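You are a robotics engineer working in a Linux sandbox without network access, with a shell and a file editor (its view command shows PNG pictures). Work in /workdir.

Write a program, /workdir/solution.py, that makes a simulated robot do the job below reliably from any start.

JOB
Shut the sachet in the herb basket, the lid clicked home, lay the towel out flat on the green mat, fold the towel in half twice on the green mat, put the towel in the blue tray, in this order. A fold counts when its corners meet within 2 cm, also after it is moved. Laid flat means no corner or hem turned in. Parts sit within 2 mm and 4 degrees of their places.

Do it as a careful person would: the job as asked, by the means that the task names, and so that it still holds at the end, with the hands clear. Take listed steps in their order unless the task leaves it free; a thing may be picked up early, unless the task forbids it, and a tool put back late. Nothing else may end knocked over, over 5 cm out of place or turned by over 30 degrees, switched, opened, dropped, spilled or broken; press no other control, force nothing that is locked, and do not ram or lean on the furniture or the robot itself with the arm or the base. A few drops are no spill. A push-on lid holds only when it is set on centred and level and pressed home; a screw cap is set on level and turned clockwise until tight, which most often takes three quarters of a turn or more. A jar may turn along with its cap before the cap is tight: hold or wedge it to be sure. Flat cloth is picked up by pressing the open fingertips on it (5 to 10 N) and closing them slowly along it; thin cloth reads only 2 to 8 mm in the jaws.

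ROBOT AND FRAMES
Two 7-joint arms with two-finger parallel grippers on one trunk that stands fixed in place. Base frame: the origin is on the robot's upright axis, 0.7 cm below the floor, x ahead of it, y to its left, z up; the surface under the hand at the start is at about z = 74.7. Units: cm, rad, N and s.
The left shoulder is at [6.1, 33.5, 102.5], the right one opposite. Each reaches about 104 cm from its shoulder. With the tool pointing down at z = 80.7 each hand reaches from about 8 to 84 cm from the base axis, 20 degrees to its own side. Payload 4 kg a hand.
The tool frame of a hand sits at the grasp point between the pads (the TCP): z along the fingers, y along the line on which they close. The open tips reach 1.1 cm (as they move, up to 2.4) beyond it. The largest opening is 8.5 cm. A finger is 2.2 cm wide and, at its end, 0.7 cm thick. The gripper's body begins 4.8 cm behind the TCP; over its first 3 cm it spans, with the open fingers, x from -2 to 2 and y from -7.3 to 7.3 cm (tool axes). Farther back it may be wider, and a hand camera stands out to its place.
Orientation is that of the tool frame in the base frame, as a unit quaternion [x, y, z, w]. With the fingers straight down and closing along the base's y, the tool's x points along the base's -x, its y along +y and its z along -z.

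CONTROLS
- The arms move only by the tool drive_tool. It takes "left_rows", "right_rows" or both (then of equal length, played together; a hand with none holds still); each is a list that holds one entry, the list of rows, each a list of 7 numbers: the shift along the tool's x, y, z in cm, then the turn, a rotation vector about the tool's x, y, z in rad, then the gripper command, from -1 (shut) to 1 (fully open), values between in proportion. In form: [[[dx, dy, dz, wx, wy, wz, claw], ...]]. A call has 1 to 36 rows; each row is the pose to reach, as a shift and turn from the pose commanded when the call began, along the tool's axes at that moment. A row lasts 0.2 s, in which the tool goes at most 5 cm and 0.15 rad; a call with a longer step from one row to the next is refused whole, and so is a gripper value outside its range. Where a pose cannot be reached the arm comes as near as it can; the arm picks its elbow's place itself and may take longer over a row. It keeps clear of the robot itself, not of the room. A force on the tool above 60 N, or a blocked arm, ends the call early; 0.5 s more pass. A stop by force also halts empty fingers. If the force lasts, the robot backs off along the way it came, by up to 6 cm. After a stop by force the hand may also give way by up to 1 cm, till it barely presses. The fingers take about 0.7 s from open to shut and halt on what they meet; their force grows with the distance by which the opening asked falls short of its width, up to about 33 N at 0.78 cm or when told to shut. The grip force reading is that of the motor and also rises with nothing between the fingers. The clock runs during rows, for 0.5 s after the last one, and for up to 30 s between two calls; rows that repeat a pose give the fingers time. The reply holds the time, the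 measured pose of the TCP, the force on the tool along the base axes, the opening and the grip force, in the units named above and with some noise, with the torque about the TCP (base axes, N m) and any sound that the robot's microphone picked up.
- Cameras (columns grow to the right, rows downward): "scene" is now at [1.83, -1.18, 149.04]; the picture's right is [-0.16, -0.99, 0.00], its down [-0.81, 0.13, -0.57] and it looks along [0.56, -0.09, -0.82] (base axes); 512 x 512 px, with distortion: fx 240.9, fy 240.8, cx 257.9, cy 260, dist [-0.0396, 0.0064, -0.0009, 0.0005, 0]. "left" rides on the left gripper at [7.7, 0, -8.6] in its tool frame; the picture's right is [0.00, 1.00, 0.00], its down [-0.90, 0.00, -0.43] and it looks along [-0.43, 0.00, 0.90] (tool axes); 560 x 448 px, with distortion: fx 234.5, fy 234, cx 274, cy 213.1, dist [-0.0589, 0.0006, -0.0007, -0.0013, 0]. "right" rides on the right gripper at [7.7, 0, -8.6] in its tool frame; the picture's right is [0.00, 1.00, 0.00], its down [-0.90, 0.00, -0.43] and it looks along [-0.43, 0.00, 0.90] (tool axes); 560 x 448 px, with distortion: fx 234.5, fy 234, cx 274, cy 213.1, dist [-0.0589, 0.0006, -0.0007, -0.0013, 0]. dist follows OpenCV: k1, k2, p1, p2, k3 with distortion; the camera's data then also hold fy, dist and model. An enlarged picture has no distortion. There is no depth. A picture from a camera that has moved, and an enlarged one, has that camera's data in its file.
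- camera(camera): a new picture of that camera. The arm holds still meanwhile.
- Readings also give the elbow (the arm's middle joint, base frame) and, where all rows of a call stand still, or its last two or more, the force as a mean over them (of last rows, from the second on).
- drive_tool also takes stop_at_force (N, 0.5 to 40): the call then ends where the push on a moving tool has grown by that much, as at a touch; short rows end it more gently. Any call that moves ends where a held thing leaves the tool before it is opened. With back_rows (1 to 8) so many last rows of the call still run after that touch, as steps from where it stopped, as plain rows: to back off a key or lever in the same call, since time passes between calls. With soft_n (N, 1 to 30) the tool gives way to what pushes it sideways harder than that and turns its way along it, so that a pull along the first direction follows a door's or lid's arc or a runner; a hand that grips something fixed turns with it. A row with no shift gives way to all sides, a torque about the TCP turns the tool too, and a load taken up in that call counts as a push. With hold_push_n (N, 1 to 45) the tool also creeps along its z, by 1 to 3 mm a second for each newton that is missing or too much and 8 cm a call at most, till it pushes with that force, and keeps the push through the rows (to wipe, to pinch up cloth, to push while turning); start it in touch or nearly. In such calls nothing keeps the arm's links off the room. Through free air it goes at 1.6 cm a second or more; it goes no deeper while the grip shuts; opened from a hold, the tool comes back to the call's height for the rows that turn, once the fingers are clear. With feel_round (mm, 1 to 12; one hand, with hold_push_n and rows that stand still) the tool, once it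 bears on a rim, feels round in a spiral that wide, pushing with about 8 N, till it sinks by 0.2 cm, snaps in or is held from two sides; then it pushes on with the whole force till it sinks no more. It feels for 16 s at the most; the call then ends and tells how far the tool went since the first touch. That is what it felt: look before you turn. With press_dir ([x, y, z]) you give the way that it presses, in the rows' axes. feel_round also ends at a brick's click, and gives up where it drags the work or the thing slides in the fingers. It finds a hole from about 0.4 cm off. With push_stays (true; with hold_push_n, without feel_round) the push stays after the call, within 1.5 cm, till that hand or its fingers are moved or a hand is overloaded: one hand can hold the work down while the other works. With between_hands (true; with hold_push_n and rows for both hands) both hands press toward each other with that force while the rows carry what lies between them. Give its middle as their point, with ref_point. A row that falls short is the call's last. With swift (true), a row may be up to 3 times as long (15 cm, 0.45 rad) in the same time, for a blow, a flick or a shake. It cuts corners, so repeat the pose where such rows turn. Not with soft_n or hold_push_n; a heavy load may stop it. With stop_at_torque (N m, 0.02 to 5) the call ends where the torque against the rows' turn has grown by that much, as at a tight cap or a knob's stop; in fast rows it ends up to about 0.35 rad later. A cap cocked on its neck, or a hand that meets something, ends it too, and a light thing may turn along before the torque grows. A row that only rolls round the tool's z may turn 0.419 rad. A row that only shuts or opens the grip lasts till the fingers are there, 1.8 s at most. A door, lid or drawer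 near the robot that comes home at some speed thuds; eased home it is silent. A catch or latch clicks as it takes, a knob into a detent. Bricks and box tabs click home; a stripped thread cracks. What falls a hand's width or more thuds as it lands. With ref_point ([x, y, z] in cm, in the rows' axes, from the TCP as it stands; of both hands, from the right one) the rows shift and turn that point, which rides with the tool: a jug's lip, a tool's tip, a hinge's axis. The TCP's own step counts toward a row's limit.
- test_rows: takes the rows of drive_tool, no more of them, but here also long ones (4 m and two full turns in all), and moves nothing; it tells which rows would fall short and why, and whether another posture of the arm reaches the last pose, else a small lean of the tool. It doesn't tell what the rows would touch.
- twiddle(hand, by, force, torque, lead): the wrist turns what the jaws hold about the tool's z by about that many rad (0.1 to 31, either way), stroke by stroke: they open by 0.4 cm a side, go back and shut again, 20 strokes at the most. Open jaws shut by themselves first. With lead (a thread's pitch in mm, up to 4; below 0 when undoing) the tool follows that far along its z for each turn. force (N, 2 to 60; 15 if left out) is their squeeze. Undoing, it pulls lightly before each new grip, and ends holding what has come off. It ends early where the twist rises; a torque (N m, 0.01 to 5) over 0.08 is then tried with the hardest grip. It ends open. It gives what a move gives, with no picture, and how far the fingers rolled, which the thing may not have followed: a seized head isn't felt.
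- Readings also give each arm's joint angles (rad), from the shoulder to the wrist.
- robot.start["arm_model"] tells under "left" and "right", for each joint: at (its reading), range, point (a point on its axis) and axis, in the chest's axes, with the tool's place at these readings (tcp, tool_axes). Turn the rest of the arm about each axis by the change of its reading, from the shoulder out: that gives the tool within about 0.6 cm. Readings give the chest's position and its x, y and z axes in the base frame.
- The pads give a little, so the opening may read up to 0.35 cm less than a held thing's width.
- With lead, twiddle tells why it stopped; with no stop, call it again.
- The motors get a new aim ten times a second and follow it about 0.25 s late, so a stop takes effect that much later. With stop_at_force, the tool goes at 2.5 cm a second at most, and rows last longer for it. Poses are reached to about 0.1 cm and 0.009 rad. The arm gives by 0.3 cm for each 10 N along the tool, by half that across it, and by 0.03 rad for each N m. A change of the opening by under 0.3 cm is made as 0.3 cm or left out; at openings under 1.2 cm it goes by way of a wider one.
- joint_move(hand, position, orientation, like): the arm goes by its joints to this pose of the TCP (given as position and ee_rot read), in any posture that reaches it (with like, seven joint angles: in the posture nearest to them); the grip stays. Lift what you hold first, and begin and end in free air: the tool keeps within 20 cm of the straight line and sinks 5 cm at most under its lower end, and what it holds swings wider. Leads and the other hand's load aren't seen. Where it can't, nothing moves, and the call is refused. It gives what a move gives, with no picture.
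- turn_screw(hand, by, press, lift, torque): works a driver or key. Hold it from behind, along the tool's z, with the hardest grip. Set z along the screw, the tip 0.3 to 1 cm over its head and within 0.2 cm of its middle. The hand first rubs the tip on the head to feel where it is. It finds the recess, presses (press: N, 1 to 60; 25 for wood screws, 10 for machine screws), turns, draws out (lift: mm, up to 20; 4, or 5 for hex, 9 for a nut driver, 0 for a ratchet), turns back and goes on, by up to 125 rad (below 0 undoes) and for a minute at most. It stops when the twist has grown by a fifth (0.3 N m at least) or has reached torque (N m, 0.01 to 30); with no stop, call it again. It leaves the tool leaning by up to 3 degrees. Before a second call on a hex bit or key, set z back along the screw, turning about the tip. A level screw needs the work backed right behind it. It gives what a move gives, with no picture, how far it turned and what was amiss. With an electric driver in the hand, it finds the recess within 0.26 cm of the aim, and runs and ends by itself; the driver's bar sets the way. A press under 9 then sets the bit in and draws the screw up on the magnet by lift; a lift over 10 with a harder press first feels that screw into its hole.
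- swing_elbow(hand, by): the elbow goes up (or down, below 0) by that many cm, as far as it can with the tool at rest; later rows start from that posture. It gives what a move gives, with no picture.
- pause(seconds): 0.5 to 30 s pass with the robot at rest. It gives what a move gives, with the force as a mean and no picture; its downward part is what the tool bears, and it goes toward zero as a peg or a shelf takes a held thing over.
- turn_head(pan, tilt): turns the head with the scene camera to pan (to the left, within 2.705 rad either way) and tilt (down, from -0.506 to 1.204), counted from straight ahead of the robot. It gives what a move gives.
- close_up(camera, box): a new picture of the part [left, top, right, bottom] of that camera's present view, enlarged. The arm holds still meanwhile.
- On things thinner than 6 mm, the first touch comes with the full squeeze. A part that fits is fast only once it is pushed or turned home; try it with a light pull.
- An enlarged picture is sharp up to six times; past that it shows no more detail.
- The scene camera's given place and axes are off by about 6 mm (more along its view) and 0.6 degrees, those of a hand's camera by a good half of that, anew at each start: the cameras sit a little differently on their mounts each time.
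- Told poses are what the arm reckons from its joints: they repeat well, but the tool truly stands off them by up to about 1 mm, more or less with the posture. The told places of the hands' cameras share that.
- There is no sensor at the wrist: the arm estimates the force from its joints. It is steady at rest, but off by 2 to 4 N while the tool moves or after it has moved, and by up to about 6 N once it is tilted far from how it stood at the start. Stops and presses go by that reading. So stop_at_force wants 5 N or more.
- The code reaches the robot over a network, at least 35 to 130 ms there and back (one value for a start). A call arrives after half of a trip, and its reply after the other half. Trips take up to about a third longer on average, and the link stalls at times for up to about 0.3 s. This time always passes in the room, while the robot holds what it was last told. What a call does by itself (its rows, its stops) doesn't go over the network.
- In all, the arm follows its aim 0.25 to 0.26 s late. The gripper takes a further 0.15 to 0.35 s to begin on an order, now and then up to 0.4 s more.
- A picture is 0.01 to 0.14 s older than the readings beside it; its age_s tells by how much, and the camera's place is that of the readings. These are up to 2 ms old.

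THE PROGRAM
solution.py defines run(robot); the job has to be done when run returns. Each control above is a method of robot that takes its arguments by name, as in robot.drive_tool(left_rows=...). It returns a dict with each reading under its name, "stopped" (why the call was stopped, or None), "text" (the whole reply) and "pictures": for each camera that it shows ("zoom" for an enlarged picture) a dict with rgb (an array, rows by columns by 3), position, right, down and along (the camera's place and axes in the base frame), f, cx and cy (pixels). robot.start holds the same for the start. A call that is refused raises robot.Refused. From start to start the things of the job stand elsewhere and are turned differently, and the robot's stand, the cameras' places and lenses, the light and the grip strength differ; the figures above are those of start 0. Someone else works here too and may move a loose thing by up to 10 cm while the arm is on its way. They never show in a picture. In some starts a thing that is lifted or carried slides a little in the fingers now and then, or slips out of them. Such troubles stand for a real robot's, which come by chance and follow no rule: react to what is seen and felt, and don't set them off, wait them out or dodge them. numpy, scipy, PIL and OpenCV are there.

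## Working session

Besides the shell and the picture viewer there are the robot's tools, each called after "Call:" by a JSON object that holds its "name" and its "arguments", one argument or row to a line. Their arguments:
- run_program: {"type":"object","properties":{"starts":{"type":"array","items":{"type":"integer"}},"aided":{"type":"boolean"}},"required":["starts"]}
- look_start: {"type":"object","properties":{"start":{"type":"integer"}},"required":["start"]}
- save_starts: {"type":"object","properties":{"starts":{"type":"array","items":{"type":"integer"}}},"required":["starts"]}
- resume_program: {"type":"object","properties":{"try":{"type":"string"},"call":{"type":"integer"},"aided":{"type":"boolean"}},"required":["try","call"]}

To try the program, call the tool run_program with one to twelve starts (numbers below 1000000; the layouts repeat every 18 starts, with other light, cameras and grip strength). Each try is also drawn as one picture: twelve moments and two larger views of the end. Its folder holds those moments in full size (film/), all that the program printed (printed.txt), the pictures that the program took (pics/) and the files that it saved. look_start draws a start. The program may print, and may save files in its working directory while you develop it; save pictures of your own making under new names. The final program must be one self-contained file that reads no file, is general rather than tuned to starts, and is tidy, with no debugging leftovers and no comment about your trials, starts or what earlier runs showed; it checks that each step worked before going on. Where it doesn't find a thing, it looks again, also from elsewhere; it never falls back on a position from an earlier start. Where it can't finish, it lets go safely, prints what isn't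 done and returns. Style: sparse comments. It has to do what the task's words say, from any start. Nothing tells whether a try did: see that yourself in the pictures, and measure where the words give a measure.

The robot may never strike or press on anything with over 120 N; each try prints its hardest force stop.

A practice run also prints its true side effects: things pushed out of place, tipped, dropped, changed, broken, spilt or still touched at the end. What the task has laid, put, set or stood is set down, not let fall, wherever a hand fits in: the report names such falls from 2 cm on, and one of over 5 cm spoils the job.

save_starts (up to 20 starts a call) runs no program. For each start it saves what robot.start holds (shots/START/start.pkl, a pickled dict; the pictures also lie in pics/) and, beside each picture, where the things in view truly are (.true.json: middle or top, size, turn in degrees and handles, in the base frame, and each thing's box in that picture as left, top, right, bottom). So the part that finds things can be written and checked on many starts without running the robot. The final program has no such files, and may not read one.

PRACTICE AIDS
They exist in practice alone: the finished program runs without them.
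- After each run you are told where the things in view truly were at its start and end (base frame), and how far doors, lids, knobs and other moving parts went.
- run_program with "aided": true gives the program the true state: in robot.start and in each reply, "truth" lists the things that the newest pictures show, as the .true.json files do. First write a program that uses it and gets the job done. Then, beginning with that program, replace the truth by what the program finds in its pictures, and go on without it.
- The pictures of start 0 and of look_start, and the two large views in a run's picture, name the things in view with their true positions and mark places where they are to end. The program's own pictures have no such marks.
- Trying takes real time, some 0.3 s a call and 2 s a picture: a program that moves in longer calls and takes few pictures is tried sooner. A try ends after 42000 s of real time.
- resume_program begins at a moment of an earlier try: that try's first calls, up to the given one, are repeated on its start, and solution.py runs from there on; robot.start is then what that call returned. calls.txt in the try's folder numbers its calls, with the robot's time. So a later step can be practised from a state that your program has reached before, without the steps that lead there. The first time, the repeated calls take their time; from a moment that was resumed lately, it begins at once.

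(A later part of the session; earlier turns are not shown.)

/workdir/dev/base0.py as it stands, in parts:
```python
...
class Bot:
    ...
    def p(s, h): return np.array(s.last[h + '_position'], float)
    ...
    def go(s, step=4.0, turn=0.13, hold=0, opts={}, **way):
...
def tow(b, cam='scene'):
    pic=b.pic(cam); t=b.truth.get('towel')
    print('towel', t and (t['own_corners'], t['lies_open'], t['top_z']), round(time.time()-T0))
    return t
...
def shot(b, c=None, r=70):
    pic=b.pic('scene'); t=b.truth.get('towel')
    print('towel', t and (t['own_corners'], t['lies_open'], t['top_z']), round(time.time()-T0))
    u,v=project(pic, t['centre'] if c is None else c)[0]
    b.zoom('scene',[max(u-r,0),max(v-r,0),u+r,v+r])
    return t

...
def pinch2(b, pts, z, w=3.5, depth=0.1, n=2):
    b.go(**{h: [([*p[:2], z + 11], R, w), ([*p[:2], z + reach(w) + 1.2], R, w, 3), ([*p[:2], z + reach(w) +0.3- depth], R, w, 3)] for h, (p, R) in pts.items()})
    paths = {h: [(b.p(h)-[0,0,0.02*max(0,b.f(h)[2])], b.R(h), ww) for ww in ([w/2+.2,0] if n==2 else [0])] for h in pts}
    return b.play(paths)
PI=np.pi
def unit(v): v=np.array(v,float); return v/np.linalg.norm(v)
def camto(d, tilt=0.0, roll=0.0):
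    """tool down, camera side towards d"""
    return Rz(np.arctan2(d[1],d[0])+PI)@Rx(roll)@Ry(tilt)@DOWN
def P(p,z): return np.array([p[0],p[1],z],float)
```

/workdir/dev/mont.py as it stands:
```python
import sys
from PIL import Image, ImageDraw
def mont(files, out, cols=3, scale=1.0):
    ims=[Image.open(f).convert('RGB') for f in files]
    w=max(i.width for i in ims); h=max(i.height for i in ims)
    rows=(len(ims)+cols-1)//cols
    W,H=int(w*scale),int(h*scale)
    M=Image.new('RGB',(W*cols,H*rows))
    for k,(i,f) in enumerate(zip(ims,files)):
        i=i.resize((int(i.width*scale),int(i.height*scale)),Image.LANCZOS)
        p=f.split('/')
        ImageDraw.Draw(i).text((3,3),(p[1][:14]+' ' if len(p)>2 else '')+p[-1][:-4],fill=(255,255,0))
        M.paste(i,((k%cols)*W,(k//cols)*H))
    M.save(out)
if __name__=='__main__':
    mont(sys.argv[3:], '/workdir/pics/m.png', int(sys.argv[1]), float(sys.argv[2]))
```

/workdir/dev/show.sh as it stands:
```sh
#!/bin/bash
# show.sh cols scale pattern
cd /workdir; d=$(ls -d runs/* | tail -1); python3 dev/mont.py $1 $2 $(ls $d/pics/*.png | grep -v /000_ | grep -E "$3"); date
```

View /workdir/pics/m.png

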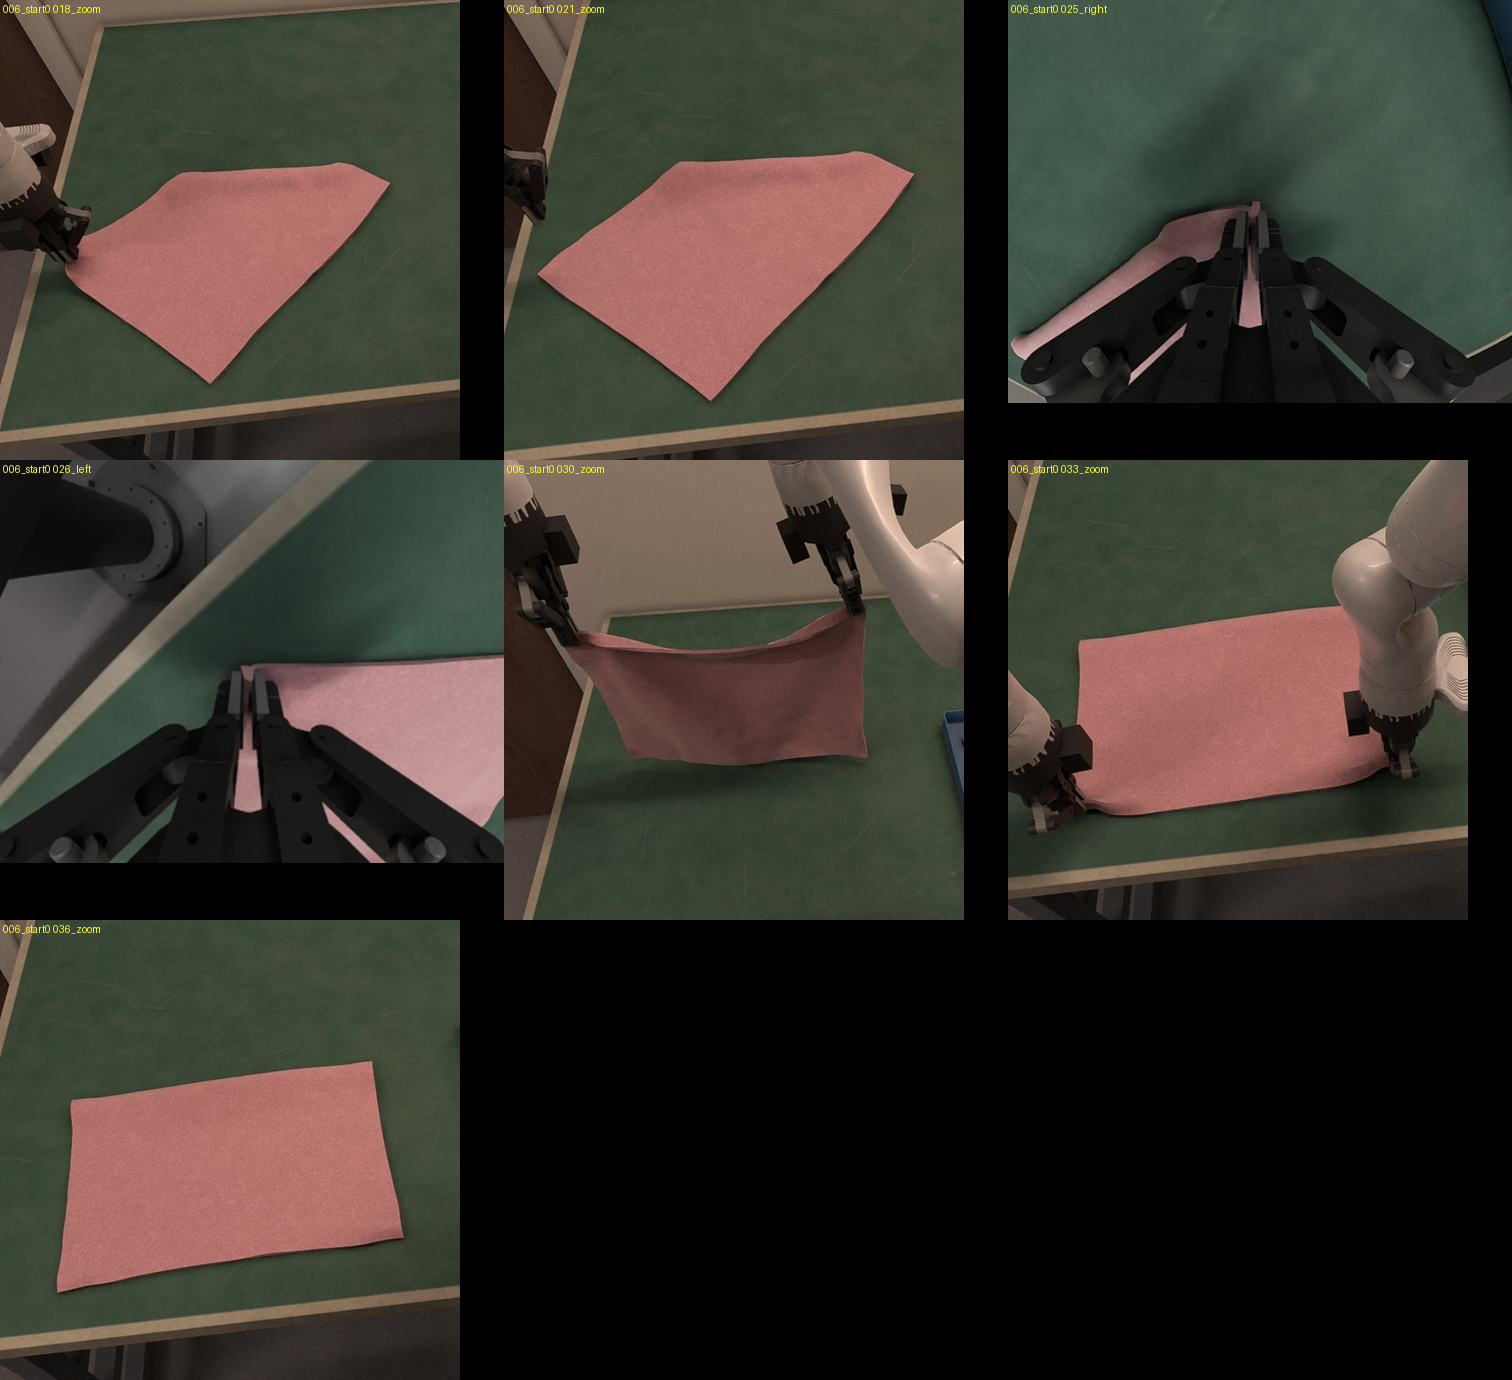

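```bash
cd /workdir; tail -18 runs/006_start0/calls.txt | tr '\n' ';'
cat >> dev/base0.py <<'E'
def arc(p0,p1,z,h0,h1,top,n=8):
    out=[]
    for k in range(1,n+1):
        a=PI*k/n; u=(1-np.cos(a))/2*0.5+0.5*k/n
        q=p0[:2]+(p1[:2]-p0[:2])*u
        out.append(P(q,z+h0+(h1-h0)*u+top*np.sin(a)**0.8 if k<n else z+h1))
    return out
E
cat > dev/e6.py <<'E'
def run(robot):
    b = Bot(robot)
    z=74.7; D=18.3
    b.go(left=([31,10+D,z+33],camto([0,1])), right=([31,10-D,z+33],camto([0,-1])),hold=3)
    shot(b,r=100)
    W=[(39,27),(55,13),(66,3.2)]
    b.go(left=[([x,10+D,z+h],) for x,h in W], right=[([x,10-D,z+h],) for x,h in W],step=3)
    b.go(left=[(None,None,3.5),(b.p('left')+[2,0,8],),([45,42,100],)],right=[(None,None,3.5),(b.p('right')+[2,0,8],),([45,-30,100],)])
    t=shot(b,r=80)
    C=np.array(t['own_corners'])[:,:2]
    e=unit(C[2]-C[1]); n=unit(C[0]-C[1]+C[3]-C[2])
    pinch2(b, {'left': (C[2]-e*1.5+n*1.2, camto(e)), 'right': (C[1]+e*1.5+n*1.2, camto(-e))}, z)
    tow(b,'right')
    b.go(left=[(p,) for p in arc(b.p('left'),C[3]-e*1.5-n*1.8,z,2.5,3.5,11)], right=[(p,) for p in arc(b.p('right'),C[0]+e*1.5-n*1.8,z,2.5,3.5,11)],step=3)
    shot(b,r=80)
    b.go(left=[(None,None,3.5),(b.p('left')+[0,0,8],),([45,42,100],)],right=[(None,None,3.5),(b.p('right')+[0,0,8],),([45,-30,100],)])
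    shot(b,r=80)
E
cat dev/base0.py dev/e6.py > solution.py
```

```text
12 30.4 s camera;13 30.5 s close_up;14 32.3 s drive_tool;15 32.3 s camera;16 32.4 s close_up;17 38.0 s drive_tool;18 40.3 s drive_tool;19 40.4 s camera;20 40.4 s camera;21 43.4 s drive_tool;22 43.5 s camera;23 43.5 s close_up;24 47.2 s drive_tool;25 47.2 s camera;26 47.3 s close_up;27 50.9 s drive_tool;28 50.9 s camera;29 50.9 s close_up;
```

Call:
{"name": "resume_program", "arguments": {
  "try": "006_start0",
  "call": 23,
  "aided": true
}}

```text
start 0: the program ran to its end; ended at 73 s after 16 calls; force stops 0; side effects: none; picture: runs/007_start0/film.png
truly, at the start (base frame, cm): herb sachet middle [60.9, -36.9, 76.7], turned -93.0 degrees; basket lid middle [61.1, -29.1, 76.5], turned -93.0 degrees; towel middle [52.4, 12.3, 77.1], its own corners [[62.6, 17.8, 77.7], [58.8, 6.2, 75.0], [58.5, 8.2, 75.6], [40.7, 23.3, 75.0]], 26% lying open; green mat top [67.2, -9.9, 74.7], turned -93.0 degrees; return tray top [48.0, -36.0, 75.1], turned -93.0 degrees; blue tray middle [48.0, -36.0, 76.5], turned -93.0 degrees; herb basket middle [60.8, -44.3, 77.3], turned -93.0 degrees
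truly, at the end (base frame, cm): herb sachet middle [60.9, -36.9, 76.7], turned -93.0 degrees; basket lid middle [61.1, -29.1, 76.5], turned -93.0 degrees; towel middle [47.7, 9.9, 75.4], its own corners [[41.3, -9.7, 75.1], [40.6, -9.9, 75.7], [40.9, 29.6, 76.4], [41.7, 29.9, 75.0]], 50% lying open; green mat top [67.2, -9.9, 74.7], turned -93.0 degrees; return tray top [48.0, -36.0, 75.1], turned -93.0 degrees; blue tray middle [48.0, -36.0, 76.5], turned -93.0 degrees; herb basket middle [60.8, -44.3, 77.3], turned -93.0 degrees
#1 t=46.9  | L [30.96, 28.37, 107.72] F[1.1, 0.0, -0.1] o=0.42 g=33.3 | R [30.99, -8.28, 107.57] F[-1.0, -0.1, 0.6] o=0.42 g=32.8 
towel ([[30.1, -9.2, 78.3], [30.9, -9.7, 105.1], [30.9, 29.8, 105.4], [32.3, 29.9, 78.5]], 0.13, 106.6) 48
#4 t=51.1  | L [66.02, 28.33, 77.84] F[0.1, 0.2, 3.0] o=0.42 g=32.7 | R [66.05, -8.3, 78.0] F[-1.0, -0.3, -0.7] o=0.42 g=33.0 
#5 t=55.5  | L [45.07, 41.94, 100.0] F[-1.2, -0.5, 1.5] o=3.53 g=0.1 | R [44.99, -29.92, 100.06] F[-1.4, -2.3, -0.3] o=3.5 g=0.0 
towel ([[39.5, -10.0, 75.2], [68.5, -9.5, 76.4], [69.0, 29.7, 75.3], [39.5, 29.8, 75.5]], 0.99, 76.4) 86
#8 t=59.1  | L [67.83, 28.18, 77.36] F[-1.3, -0.5, 4.3] o=3.53 g=0.5 | R [67.4, -8.02, 77.3] F[-1.4, -0.3, 3.6] o=3.53 g=0.4 
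#9 t=65.5  | L [67.91, 28.17, 77.44] F[-0.4, -0.4, 3.8] o=0.34 g=9.9 | R [67.49, -7.9, 77.45] F[-0.4, 0.8, 4.8] o=0.34 g=11.6 
towel ([[40.5, -9.9, 75.2], [67.5, -9.2, 76.7], [67.9, 29.6, 76.3], [40.7, 29.9, 75.5]], 0.97, 76.7) 130
#11 t=69.4  | L [41.14, 28.33, 78.0] F[0.8, -1.2, 3.0] o=0.3 g=8.0 | R [41.17, -8.59, 78.0] F[-0.4, 0.4, 1.4] o=0.3 g=10.4 
towel ([[40.2, -9.8, 75.0], [41.2, -9.9, 77.3], [41.2, 29.8, 76.9], [40.5, 30.0, 75.0]], 0.5, 77.3) 151
#14 t=72.9  | L [44.96, 42.05, 99.93] F[-0.3, -0.1, 0.7] o=3.53 g=0.0 | R [45.09, -30.11, 99.99] F[-1.7, 0.5, -0.1] o=3.53 g=0.1 
towel ([[41.3, -9.7, 75.1], [40.6, -9.9, 75.7], [40.9, 29.6, 76.4], [41.7, 29.9, 75.0]], 0.5, 76.8) 161
```

```bash
/workdir/dev/show.sh 3 0.9 'zoom|right|left|00._scene'
```

```text
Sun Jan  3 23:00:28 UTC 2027
```

View /workdir/pics/m.png

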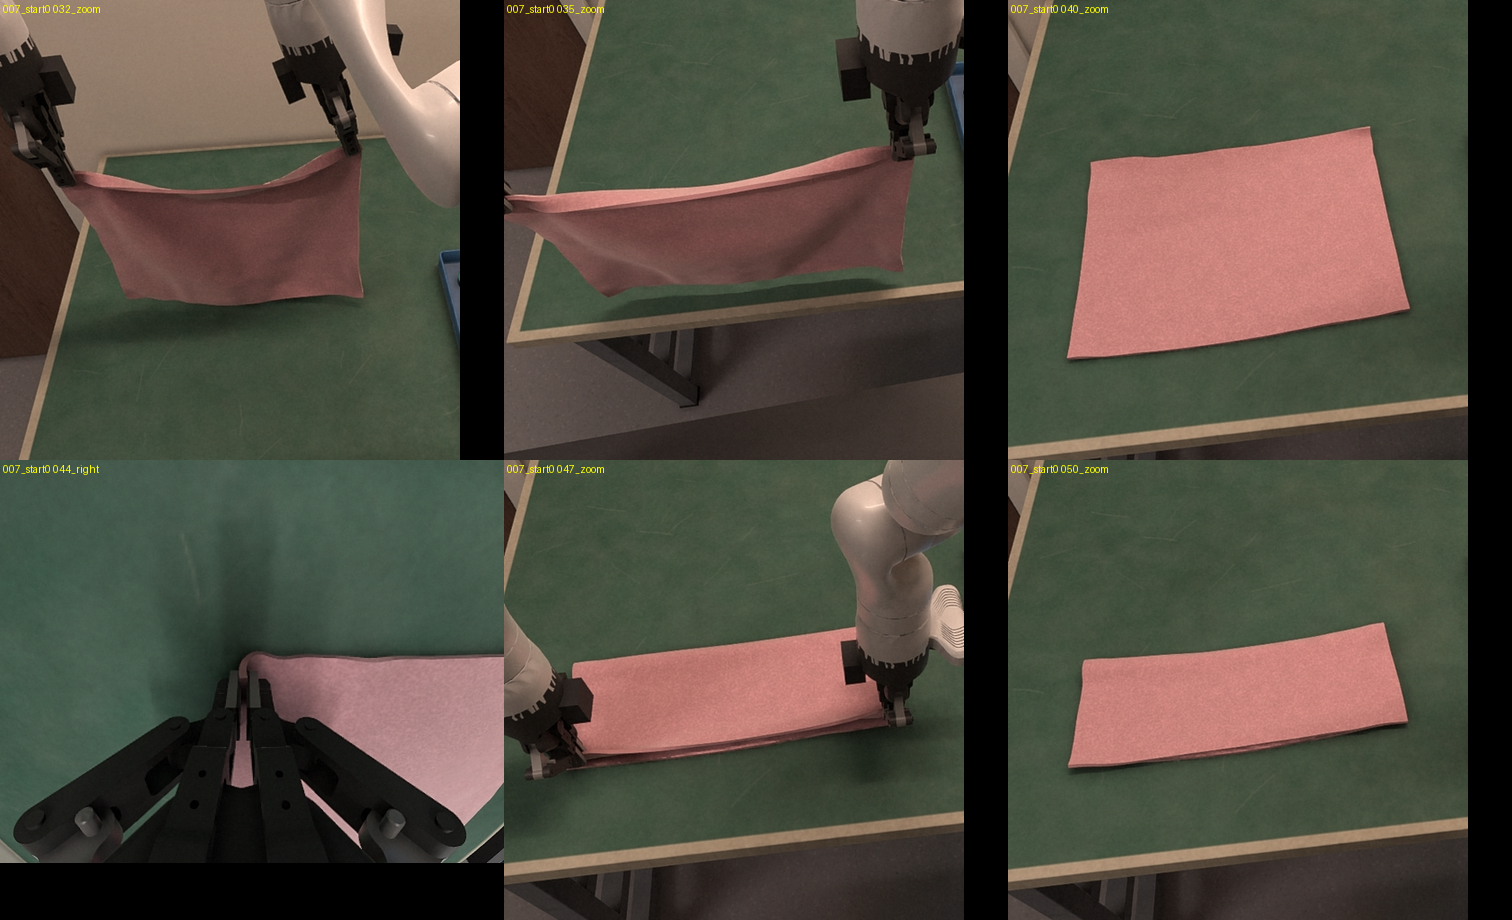

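```bash
cd /workdir; cat > dev/e7.py <<'E'
def run(robot):
    b = Bot(robot)
    z=74.7
    t=shot(b,r=60)
    C=np.array(t['own_corners'])[:,:2]
    A=(C[2]+C[3])/2; B=(C[0]+C[1])/2
    e=unit(A-B); n=np.array([e[1],-e[0]])
    pinch2(b, {'left': (A+n*6-e*1.4, camto(n))}, z, w=4.0, depth=0.2)
    tow(b,'left')
    W=arc(b.p('left'),B+n*6+e*2.2,z,2.5,4.0,15)
    b.go(left=[(p,) for p in W[:4]],step=3)
    shot(b,r=60)
    b.go(left=[(p,) for p in W[4:]],step=3)
    shot(b,r=50)
    tow(b,'left')
    b.go(left=[(None,None,2.0),(b.p('left')+[0,0,8],),([45,32,100],)])
    t=shot(b,r=40)
    C=np.array(t['own_corners'])[:,:2]
    B=C.mean(0)
    pinch2(b, {'right': (B+n*6+e*1.8, camto(n))}, z, w=6.0, depth=0.0)
    tow(b,'right')
    shot(b,r=40)
    b.go(right=[(b.p('right')+[0,0,10],),([47,-15,z+27],)],step=3)
    shot(b,r=50)
    b.go(right=[([44,-24,z+26],),([44,-29,z+21],),([44,-37,z+14],),([44,-43,z+5],)],step=3)
    shot(b,r=50)
    b.go(right=[(None,None,3.0),(b.p('right')+[0,0,8],),([35,-50,110],)])
    shot(b,r=50)
E
cat dev/base0.py dev/e7.py > solution.py
```

```text
(no output)
```

Call:
{"name": "resume_program", "arguments": {
  "try": "007_start0",
  "call": 39,
  "aided": true
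}}

```text
start 0: the program ran to its end; ended at 110 s after 29 calls; force stops 0; side effects: face towel is still touched; picture: runs/008_start0/film.png
truly, at the start (base frame, cm): herb sachet middle [60.9, -36.9, 76.7], turned -93.0 degrees; basket lid middle [61.1, -29.1, 76.5], turned -93.0 degrees; towel middle [52.4, 12.3, 77.1], its own corners [[62.6, 17.8, 77.7], [58.8, 6.2, 75.0], [58.5, 8.2, 75.6], [40.7, 23.3, 75.0]], 26% lying open; green mat top [67.2, -9.9, 74.7], turned -93.0 degrees; return tray top [48.0, -36.0, 75.1], turned -93.0 degrees; blue tray middle [48.0, -36.0, 76.5], turned -93.0 degrees; herb basket middle [60.8, -44.3, 77.3], turned -93.0 degrees
truly, at the end (base frame, cm): herb sachet middle [60.9, -36.9, 76.7], turned -93.0 degrees; basket lid middle [61.1, -29.1, 76.5], turned -93.0 degrees; towel middle [45.4, 24.2, 83.0], its own corners [[38.8, 9.0, 75.1], [38.3, 8.7, 75.7], [38.8, 32.0, 99.5], [40.0, 33.4, 98.4]], 31% lying open; green mat top [67.2, -9.9, 74.7], turned -93.0 degrees; return tray top [48.0, -36.0, 75.1], turned -93.0 degrees; blue tray middle [48.0, -36.0, 76.5], turned -93.0 degrees; herb basket middle [60.8, -44.3, 77.3], turned -93.0 degrees
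 75.0]], 0.5, 76.8) 129
#3 t=77.6  | L [47.34, 28.18, 77.41] F[-1.5, -0.5, 11.6] o=4.22 g=2.2 | R [45.06, -30.06, 99.94] F[-2.1, 1.4, -0.4] o=3.53 g=0.2 
#4 t=80.2  | L [47.62, 28.01, 77.65] F[-3.1, -1.8, 18.0] o=0.95 g=32.7 | R [45.06, -30.07, 99.94] F[-2.1, 1.3, -0.4] o=3.53 g=0.0 
towel ([[40.7, -8.4, 75.1], [40.0, -8.6, 75.7], [42.5, 29.6, 78.5], [43.1, 30.5, 76.0]], 0.49, 78.5) 153
#6 t=83.6  | L [47.24, 10.36, 91.77] F[-1.1, 0.6, -0.9] o=0.91 g=32.7 | R [45.08, -30.05, 99.94] F[-2.0, 1.1, -0.1] o=3.53 g=0.1 
towel ([[40.7, -8.3, 75.1], [40.0, -8.5, 75.7], [41.3, 11.4, 91.7], [42.6, 12.7, 90.2]], 0.29, 91.7) 172
#9 t=86.1  | L [46.94, -7.72, 78.99] F[-1.0, -0.3, 6.7] o=0.91 g=32.2 | R [45.08, -30.05, 99.94] F[-1.8, 1.2, -0.3] o=3.53 g=0.1 
towel ([[40.6, -8.4, 75.0], [40.1, -8.6, 75.7], [41.4, -7.2, 79.5], [42.6, -5.3, 78.2]], 0.24, 80.3) 187
towel ([[40.6, -8.4, 75.0], [40.1, -8.6, 75.7], [41.4, -7.2, 79.5], [42.6, -5.3, 78.2]], 0.24, 80.3) 189
#13 t=91.4  | L [44.96, 31.96, 99.8] F[-1.5, 1.6, -0.6] o=2.05 g=0.5 | R [45.08, -30.05, 99.94] F[-1.2, 1.2, -0.2] o=3.53 g=0.0 
towel ([[38.8, 9.0, 75.1], [38.3, 8.7, 75.7], [38.8, 32.0, 99.5], [40.0, 33.4, 98.4]], 0.32, 99.5) 214
#16 t=95.6  | L [44.96, 31.95, 99.8] F[-1.3, 1.7, -0.6] o=2.05 g=0.3 | R [44.96, 21.24, 85.98] F[-1.3, -0.1, -1.3] o=5.89 g=0.1  right hand out of reach, approached as far as the arm can: row 14 (row 14: the arm would meet the other arm; short by 1.2 cm and 0.035 rad)
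#17 t=98.5  | L [44.95, 31.95, 99.8] F[-1.3, 1.7, -0.6] o=2.05 g=0.8 | R [44.96, 21.24, 85.98] F[-1.3, -0.1, -1.4] o=0.0 g=26.4 
towel ([[38.8, 9.0, 75.1], [38.3, 8.7, 75.7], [38.8, 32.0, 99.5], [40.0, 33.4, 98.4]], 0.31, 99.5) 247
towel ([[38.8, 9.0, 75.1], [38.3, 8.7, 75.7], [38.8, 32.0, 99.5], [40.0, 33.4, 98.4]], 0.31, 99.5) 247
#21 t=102.6  | L [44.97, 31.94, 99.77] F[-1.2, 1.6, 0.2] o=2.05 g=0.9 | R [46.9, -14.95, 101.78] F[-1.5, -0.2, 0.8] o=0.0 g=27.1 
towel ([[38.8, 9.0, 75.1], [38.3, 8.7, 75.7], [38.8, 32.0, 99.5], [40.0, 33.4, 98.4]], 0.32, 99.5) 267
#24 t=106.3  | L [44.97, 31.94, 99.77] F[-0.6, 1.9, 0.6] o=2.05 g=0.9 | R [43.97, -42.99, 79.74] F[-0.9, -0.1, 0.5] o=0.0 g=26.8 
towel ([[38.8, 9.0, 75.1], [38.3, 8.7, 75.7], [38.8, 32.0, 99.5], [40.0, 33.4, 98.4]], 0.31, 99.5) 284
#27 t=109.7  | L [44.97, 31.94, 99.77] F[-1.2, 2.1, 1.6] o=2.05 g=0.3 | R [35.0, -49.92, 110.12] F[-2.2, -0.5, -0.4] o=3.0 g=0.1 
towel ([[38.8, 9.0, 75.1], [38.3, 8.7, 75.7], [38.8, 32.0, 99.5], [40.0, 33.4, 98.4]], 0.31, 99.5) 299
```

```bash
/workdir/dev/show.sh 4 0.8 'zoom|right|left|00._scene'
```

```text
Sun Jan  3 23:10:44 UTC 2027
```

View /workdir/pics/m.png

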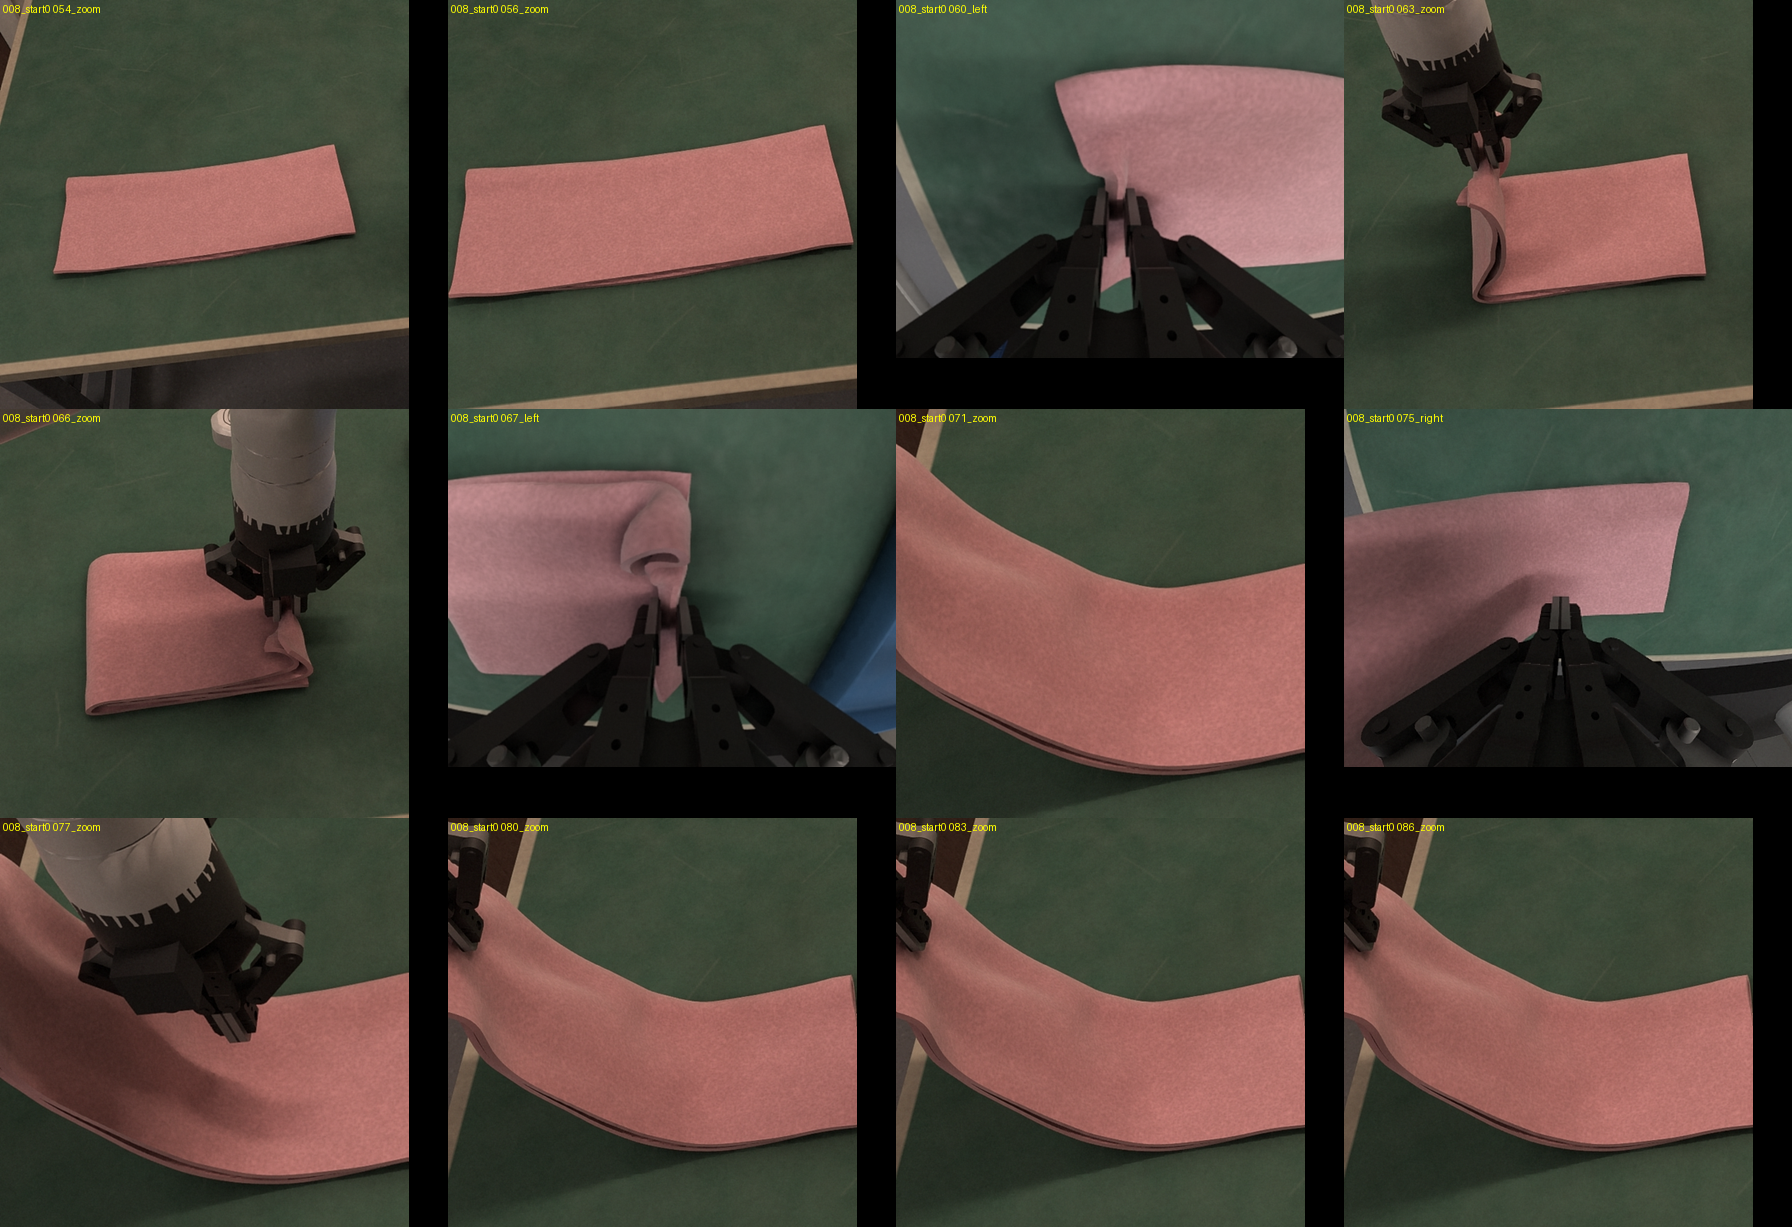

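```bash
cd /workdir; cat >> dev/base0.py <<'E'
def tilt(R, d, a):
    """swing the tool's z towards horizontal direction d"""
    ax=np.cross([0,0,-1],P(d,0))
    return Rot.from_rotvec(unit(ax)*a).as_matrix()@R
def tcp(tip,R): return np.array(tip)-R[:,2]*2.4
_log=Bot.log
def log(s,tag=''):
    l=s.last
    hs=[h for h in ('left','right') if h in getattr(s,'act',('left','right'))]
    print(f"#{s.n} t={l['time']:.1f}", *[f"| {h[0].upper()} {l[h+'_position']} F{l[h+'_wrist_force']} o={l[h+'_opening']} g={l[h+'_gripper_force']}" for h in hs], l['stopped'] or '', *[x for x in l['text'].split('\n') if not x.startswith(('left_','right_','time','chest','head','left joints','right joints','truth'))])
Bot.log=log
_play=Bot.play
def play(s,paths,**k):
    s.act=list(paths); return _play(s,paths,**k)
Bot.play=play
E
cat > dev/e8.py <<'E'
def run(robot):
    b = Bot(robot)
    z=74.7
    t=tow(b)
    C=np.array(t['own_corners'])[:,:2]
    A=(C[2]+C[3])/2; B=(C[0]+C[1])/2
    e=unit(A-B); n=np.array([e[1],-e[0]])
    R=camto(n)
    pinch2(b, {'left': (A+n*6-e*1.0, R)}, z, w=3.6, depth=0.0)
    t=tow(b,'left')
    C=np.array(t['own_corners'])[:,:2]; B=(C[0]+C[1])/2
    W=arc(b.p('left'),B+n*6+e*3.5,z,0.2,2.4,14)
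    Rs=[tilt(R,e,0.8*max(0,(k-1)/6)) for k in range(8)]
    b.go(left=[(tcp(p,r),r) for p,r in zip(W,Rs)],step=3)
    shot(b,r=45)
    tow(b,'left')
    b.go(left=[(b.p('left')+[0,0,0.5],None,4.5,4)])
    shot(b,r=45)
    b.go(left=[(b.p('left')+P(-e*4,3),),(b.p('left')+P(-e*4,16),R)])
    t=shot(b,r=45)
    b.go(left=[([45,35,100],)])
    if t['top_z']>81: return
    c=np.array(t['centre'])
    R=camto(-e)
    b.go(right=[(P(c,z+12),R,8.5),(P(c,z+4),R,8.5,3)])
    b.play({'right':[(b.p('right'),R,8.5)]*5+[(b.p('right'),R,w) for w in (7,5.5,4,2.5,0)]},hold_push_n=7)
    tow(b,'right')
    shot(b,r=40)
    b.go(right=[(b.p('right')+[0,0,12],)],step=3)
    shot(b,r=50)
    b.go(right=[([44,-36,z+15],),([44,-36,z+4.5],)],step=3)
    tow(b,'right')
    b.go(right=[(None,None,8.5,2),(b.p('right')+[0,0,8],),([35,-50,110],)])
    shot(b,r=50)
E
cat dev/base0.py dev/e8.py > solution.py
```

```text
(no output)
```

Call:
{"name": "resume_program", "arguments": {
  "try": "007_start0",
  "call": 39,
  "aided": true
}}

```text
start 0: the program ran to its end; ended at 109 s after 28 calls; force stops 0; side effects: none; picture: runs/009_start0/film.png
truly, at the start (base frame, cm): herb sachet middle [60.9, -36.9, 76.7], turned -93.0 degrees; basket lid middle [61.1, -29.1, 76.5], turned -93.0 degrees; towel middle [52.4, 12.3, 77.1], its own corners [[62.6, 17.8, 77.7], [58.8, 6.2, 75.0], [58.5, 8.2, 75.6], [40.7, 23.3, 75.0]], 26% lying open; green mat top [67.2, -9.9, 74.7], turned -93.0 degrees; return tray top [48.0, -36.0, 75.1], turned -93.0 degrees; blue tray middle [48.0, -36.0, 76.5], turned -93.0 degrees; herb basket middle [60.8, -44.3, 77.3], turned -93.0 degrees
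truly, at the end (base frame, cm): herb sachet middle [60.9, -36.9, 76.7], turned -93.0 degrees; basket lid middle [61.1, -29.1, 76.5], turned -93.0 degrees; towel middle [44.4, -35.9, 77.2], its own corners [[39.5, -48.0, 75.5], [39.4, -48.1, 76.1], [42.4, -48.2, 77.9], [35.0, -31.0, 75.4]], 25% lying open; green mat top [67.2, -9.9, 74.7], turned -93.0 degrees; blue tray middle [48.0, -36.0, 76.5], turned -93.0 degrees; herb basket middle [60.8, -44.3, 77.3], turned -93.0 degrees
towel ([[41.3, -9.7, 75.1], [40.6, -9.9, 75.7], [40.9, 29.6, 76.4], [41.7, 29.9, 75.0]], 0.5, 76.8) 1
#2 t=77.4 | L [47.36, 28.66, 77.56] F[0.7, 0.7, 9.3] o=3.57 g=0.9 
#3 t=78.9 | L [47.49, 28.59, 77.65] F[-2.1, 0.2, 11.7] o=0.3 g=32.7 
towel ([[41.0, -8.5, 75.1], [40.6, -8.6, 75.7], [41.9, 30.3, 76.4], [42.3, 30.0, 75.1]], 0.49, 77.0) 16
#5 t=83.3 | L [46.73, -1.68, 86.56] F[-0.2, -1.5, 0.2] o=0.27 g=33.3  left hand out of reach, approached as far as the arm can: row 15 (row 15: the arm would meet the other arm; short by 2.8 cm and 0.07 rad)
towel ([[41.0, -8.3, 75.1], [40.6, -8.5, 75.7], [41.7, -3.2, 83.2], [37.9, 10.1, 75.0]], 0.31, 85.6) 39
towel ([[41.0, -8.3, 75.1], [40.6, -8.5, 75.7], [41.7, -3.2, 83.2], [37.9, 10.1, 75.0]], 0.31, 85.6) 40
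#9 t=84.8 | L [46.71, -1.68, 87.06] F[-0.4, 0.3, 0.7] o=4.52 g=0.0 
towel ([[41.0, -8.3, 75.1], [40.6, -8.5, 75.7], [42.9, -0.9, 76.8], [38.0, 9.9, 75.2]], 0.32, 80.9) 46
#12 t=85.7 | L [46.73, -1.82, 87.18] F[0.1, -0.3, 0.6] o=4.52 g=0.1  left hand out of reach, approached as far as the arm can: row 1 (row 1: the arm would meet the other arm; short by 2.3 cm and 0.0 rad)
towel ([[41.0, -8.3, 75.1], [40.6, -8.5, 75.7], [42.9, -0.9, 76.9], [38.0, 9.9, 75.2]], 0.32, 80.9) 48
#15 t=89.1 | L [45.17, 34.84, 100.1] F[-1.1, -0.6, 1.0] o=4.52 g=0.0 
#16 t=93.0 | R [47.51, 4.25, 78.75] F[-0.4, 0.3, 0.4] o=8.47 g=0.1 
#17 t=98.5 | R [47.75, 4.4, 78.22] F[2.2, 0.0, 8.9] o=1.63 g=31.4 
towel ([[40.2, -5.8, 75.1], [39.9, -5.8, 76.2], [42.6, -3.0, 78.8], [38.9, 8.3, 75.0]], 0.24, 81.9) 98
towel ([[40.2, -5.8, 75.1], [39.9, -5.8, 76.2], [42.6, -3.0, 78.8], [38.9, 8.3, 75.0]], 0.24, 81.9) 100
#21 t=100.8 | R [47.66, 4.35, 89.48] F[-1.9, 0.7, -0.5] o=1.6 g=29.3 
towel ([[42.9, -3.0, 79.3], [41.8, -3.3, 80.4], [44.3, -6.9, 86.2], [42.5, 7.5, 82.5]], 0.16, 92.3) 122
#24 t=105.0 | R [44.05, -36.01, 79.41] F[-0.3, 1.3, 3.5] o=1.6 g=29.1 
towel ([[39.5, -47.4, 75.5], [39.4, -47.8, 76.1], [42.5, -47.9, 77.8], [39.1, -32.6, 75.4]], 0.2, 82.5) 162
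#26 t=109.2 | R [35.02, -50.16, 109.89] F[-1.4, -0.5, -0.1] o=8.51 g=0.1 
towel ([[39.5, -48.0, 75.5], [39.4, -48.1, 76.1], [42.4, -48.2, 77.9], [35.0, -31.0, 75.4]], 0.25, 82.8) 183
```

```bash
/workdir/dev/show.sh 4 0.8 'zoom|right|left|00._scene'
```

```text
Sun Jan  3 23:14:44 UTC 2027
```

View /workdir/pics/m.png

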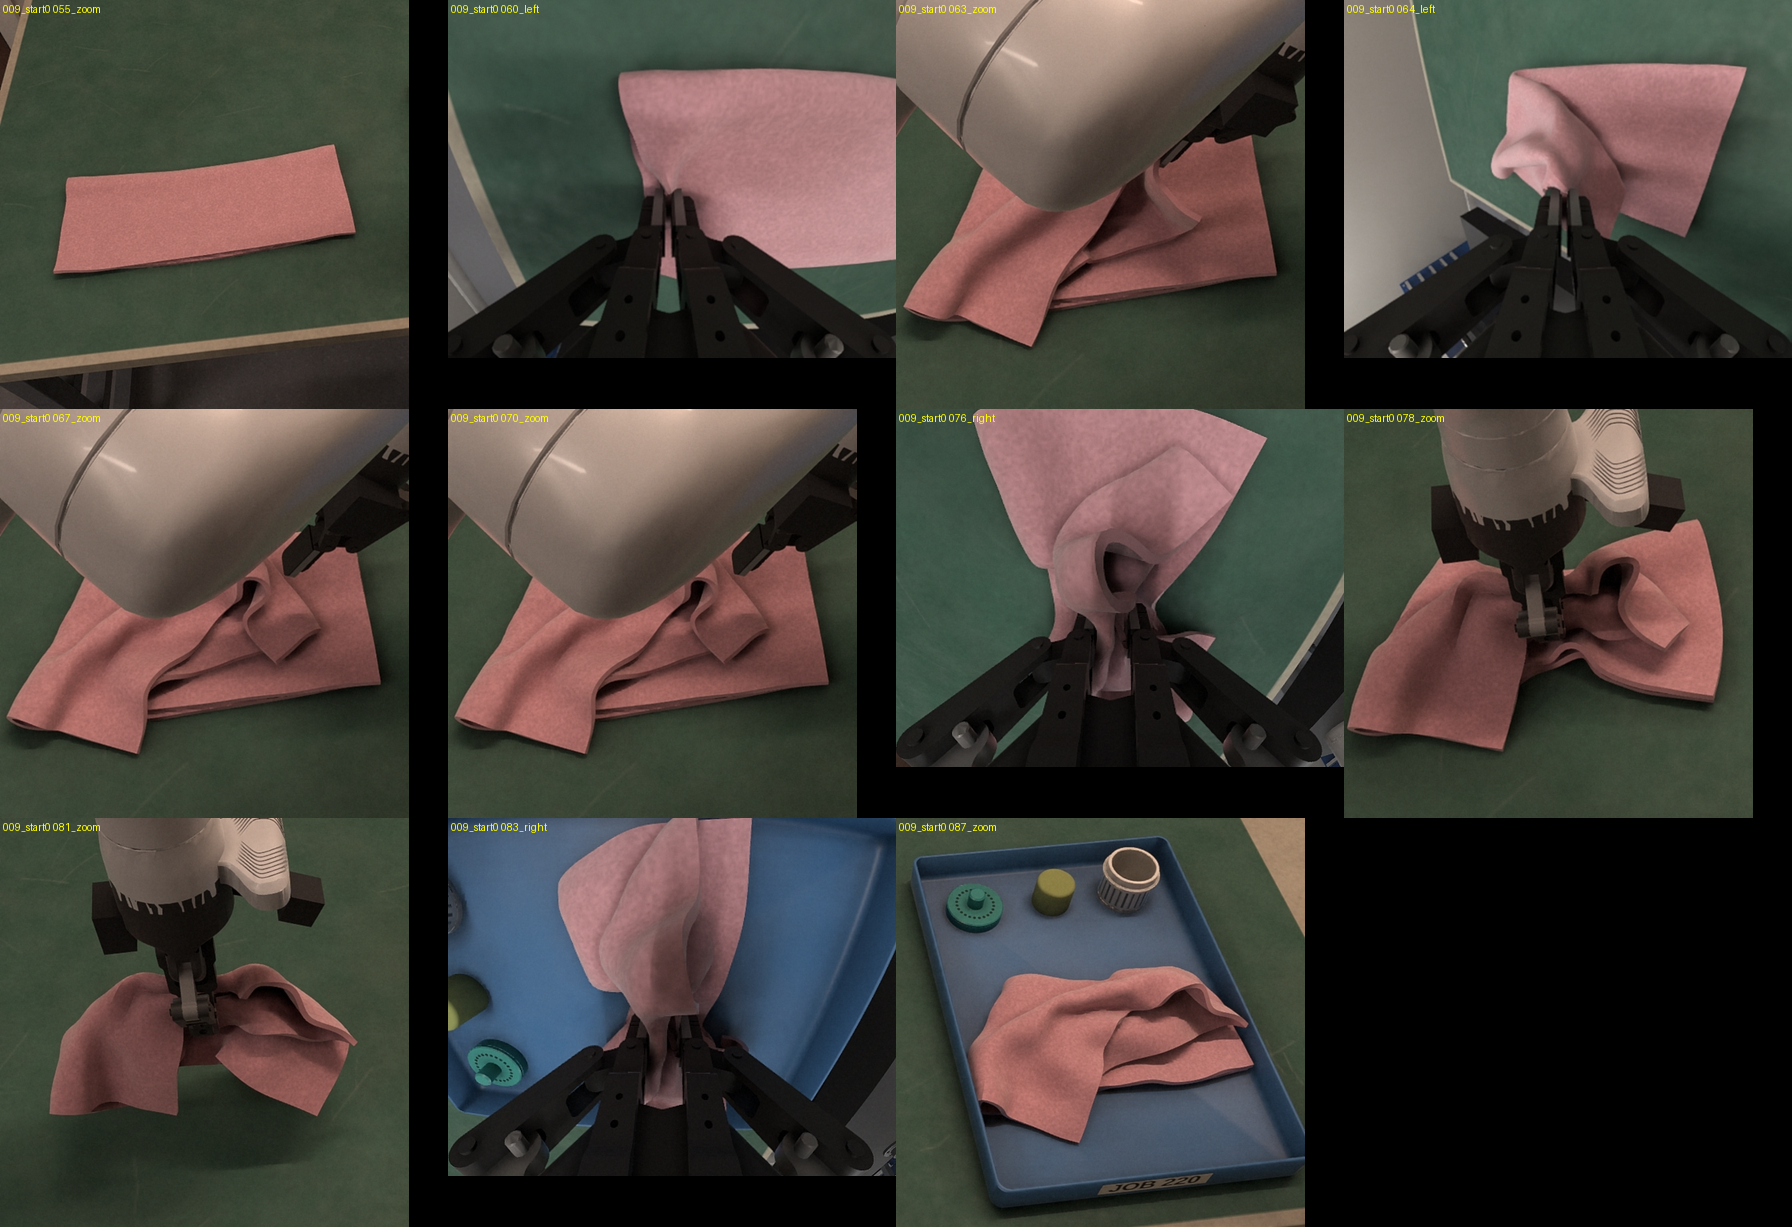

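```bash
cd /workdir; cat > dev/e9.py <<'E'
def run(robot):
    b = Bot(robot)
    z=74.7
    t=tow(b)
    C=np.array(t['own_corners'])[:,:2]
    B=(C[2]+C[3])/2; A=(C[0]+C[1])/2
    e=unit(A-B); n=-np.array([e[1],-e[0]])
    R=camto(n)
    b.go(right=([35,-50,100],),left=(P(A+n*6,z+15),R))
    pinch2(b, {'left': (A+n*6-e*2.0, R)}, z, w=3.6, depth=0.0)
    t=tow(b,'left')
    if b.last['left_opening']<0.6: return
    C=np.array(t['own_corners'])[:,:2]; B=(C[2]+C[3])/2
    W=arc(b.p('left'),B+n*6+e*3.0,z,0.2,2.6,14)
    Rs=[tilt(R,e,0.35*max(0,(k-1)/6)) for k in range(8)]
    b.go(left=[(tcp(p,r),r) for p,r in zip(W,Rs)],step=3)
    shot(b,r=45)
    tow(b,'left')
    b.go(left=[(b.p('left')+[0,0,0.5],None,6,3)])
    shot(b,r=45)
    b.go(left=[(b.p('left')+P(-e*7,0),),(b.p('left')+P(-e*9,16),R)])
    t=shot(b,r=45)
    if t['top_z']>81: return
    c=np.array(t['centre'])
    R=camto(e)
    b.go(left=[([35,50,100],)])
    b.go(right=[(P(c,z+12),R,8.5),(P(c,z+4),R,8.5,3)])
    b.play({'right':[(b.p('right'),R,8.5)]*5+[(b.p('right'),R,w) for w in (7,5.5,4,2.5,0)]},hold_push_n=7)
    tow(b,'right')
    shot(b,r=40)
    b.go(right=[(b.p('right')+[0,0,12],)],step=3)
    shot(b,r=50)
    b.go(right=[([44,-36,z+15],),([44,-36,z+4.5],)],step=3)
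    tow(b,'right')
    b.go(right=[(None,None,8.5,2),(b.p('right')+[0,0,8],),([35,-50,110],)])
    shot(b,r=50)
E
cat dev/base0.py dev/e9.py > solution.py
```

```text
(no output)
```

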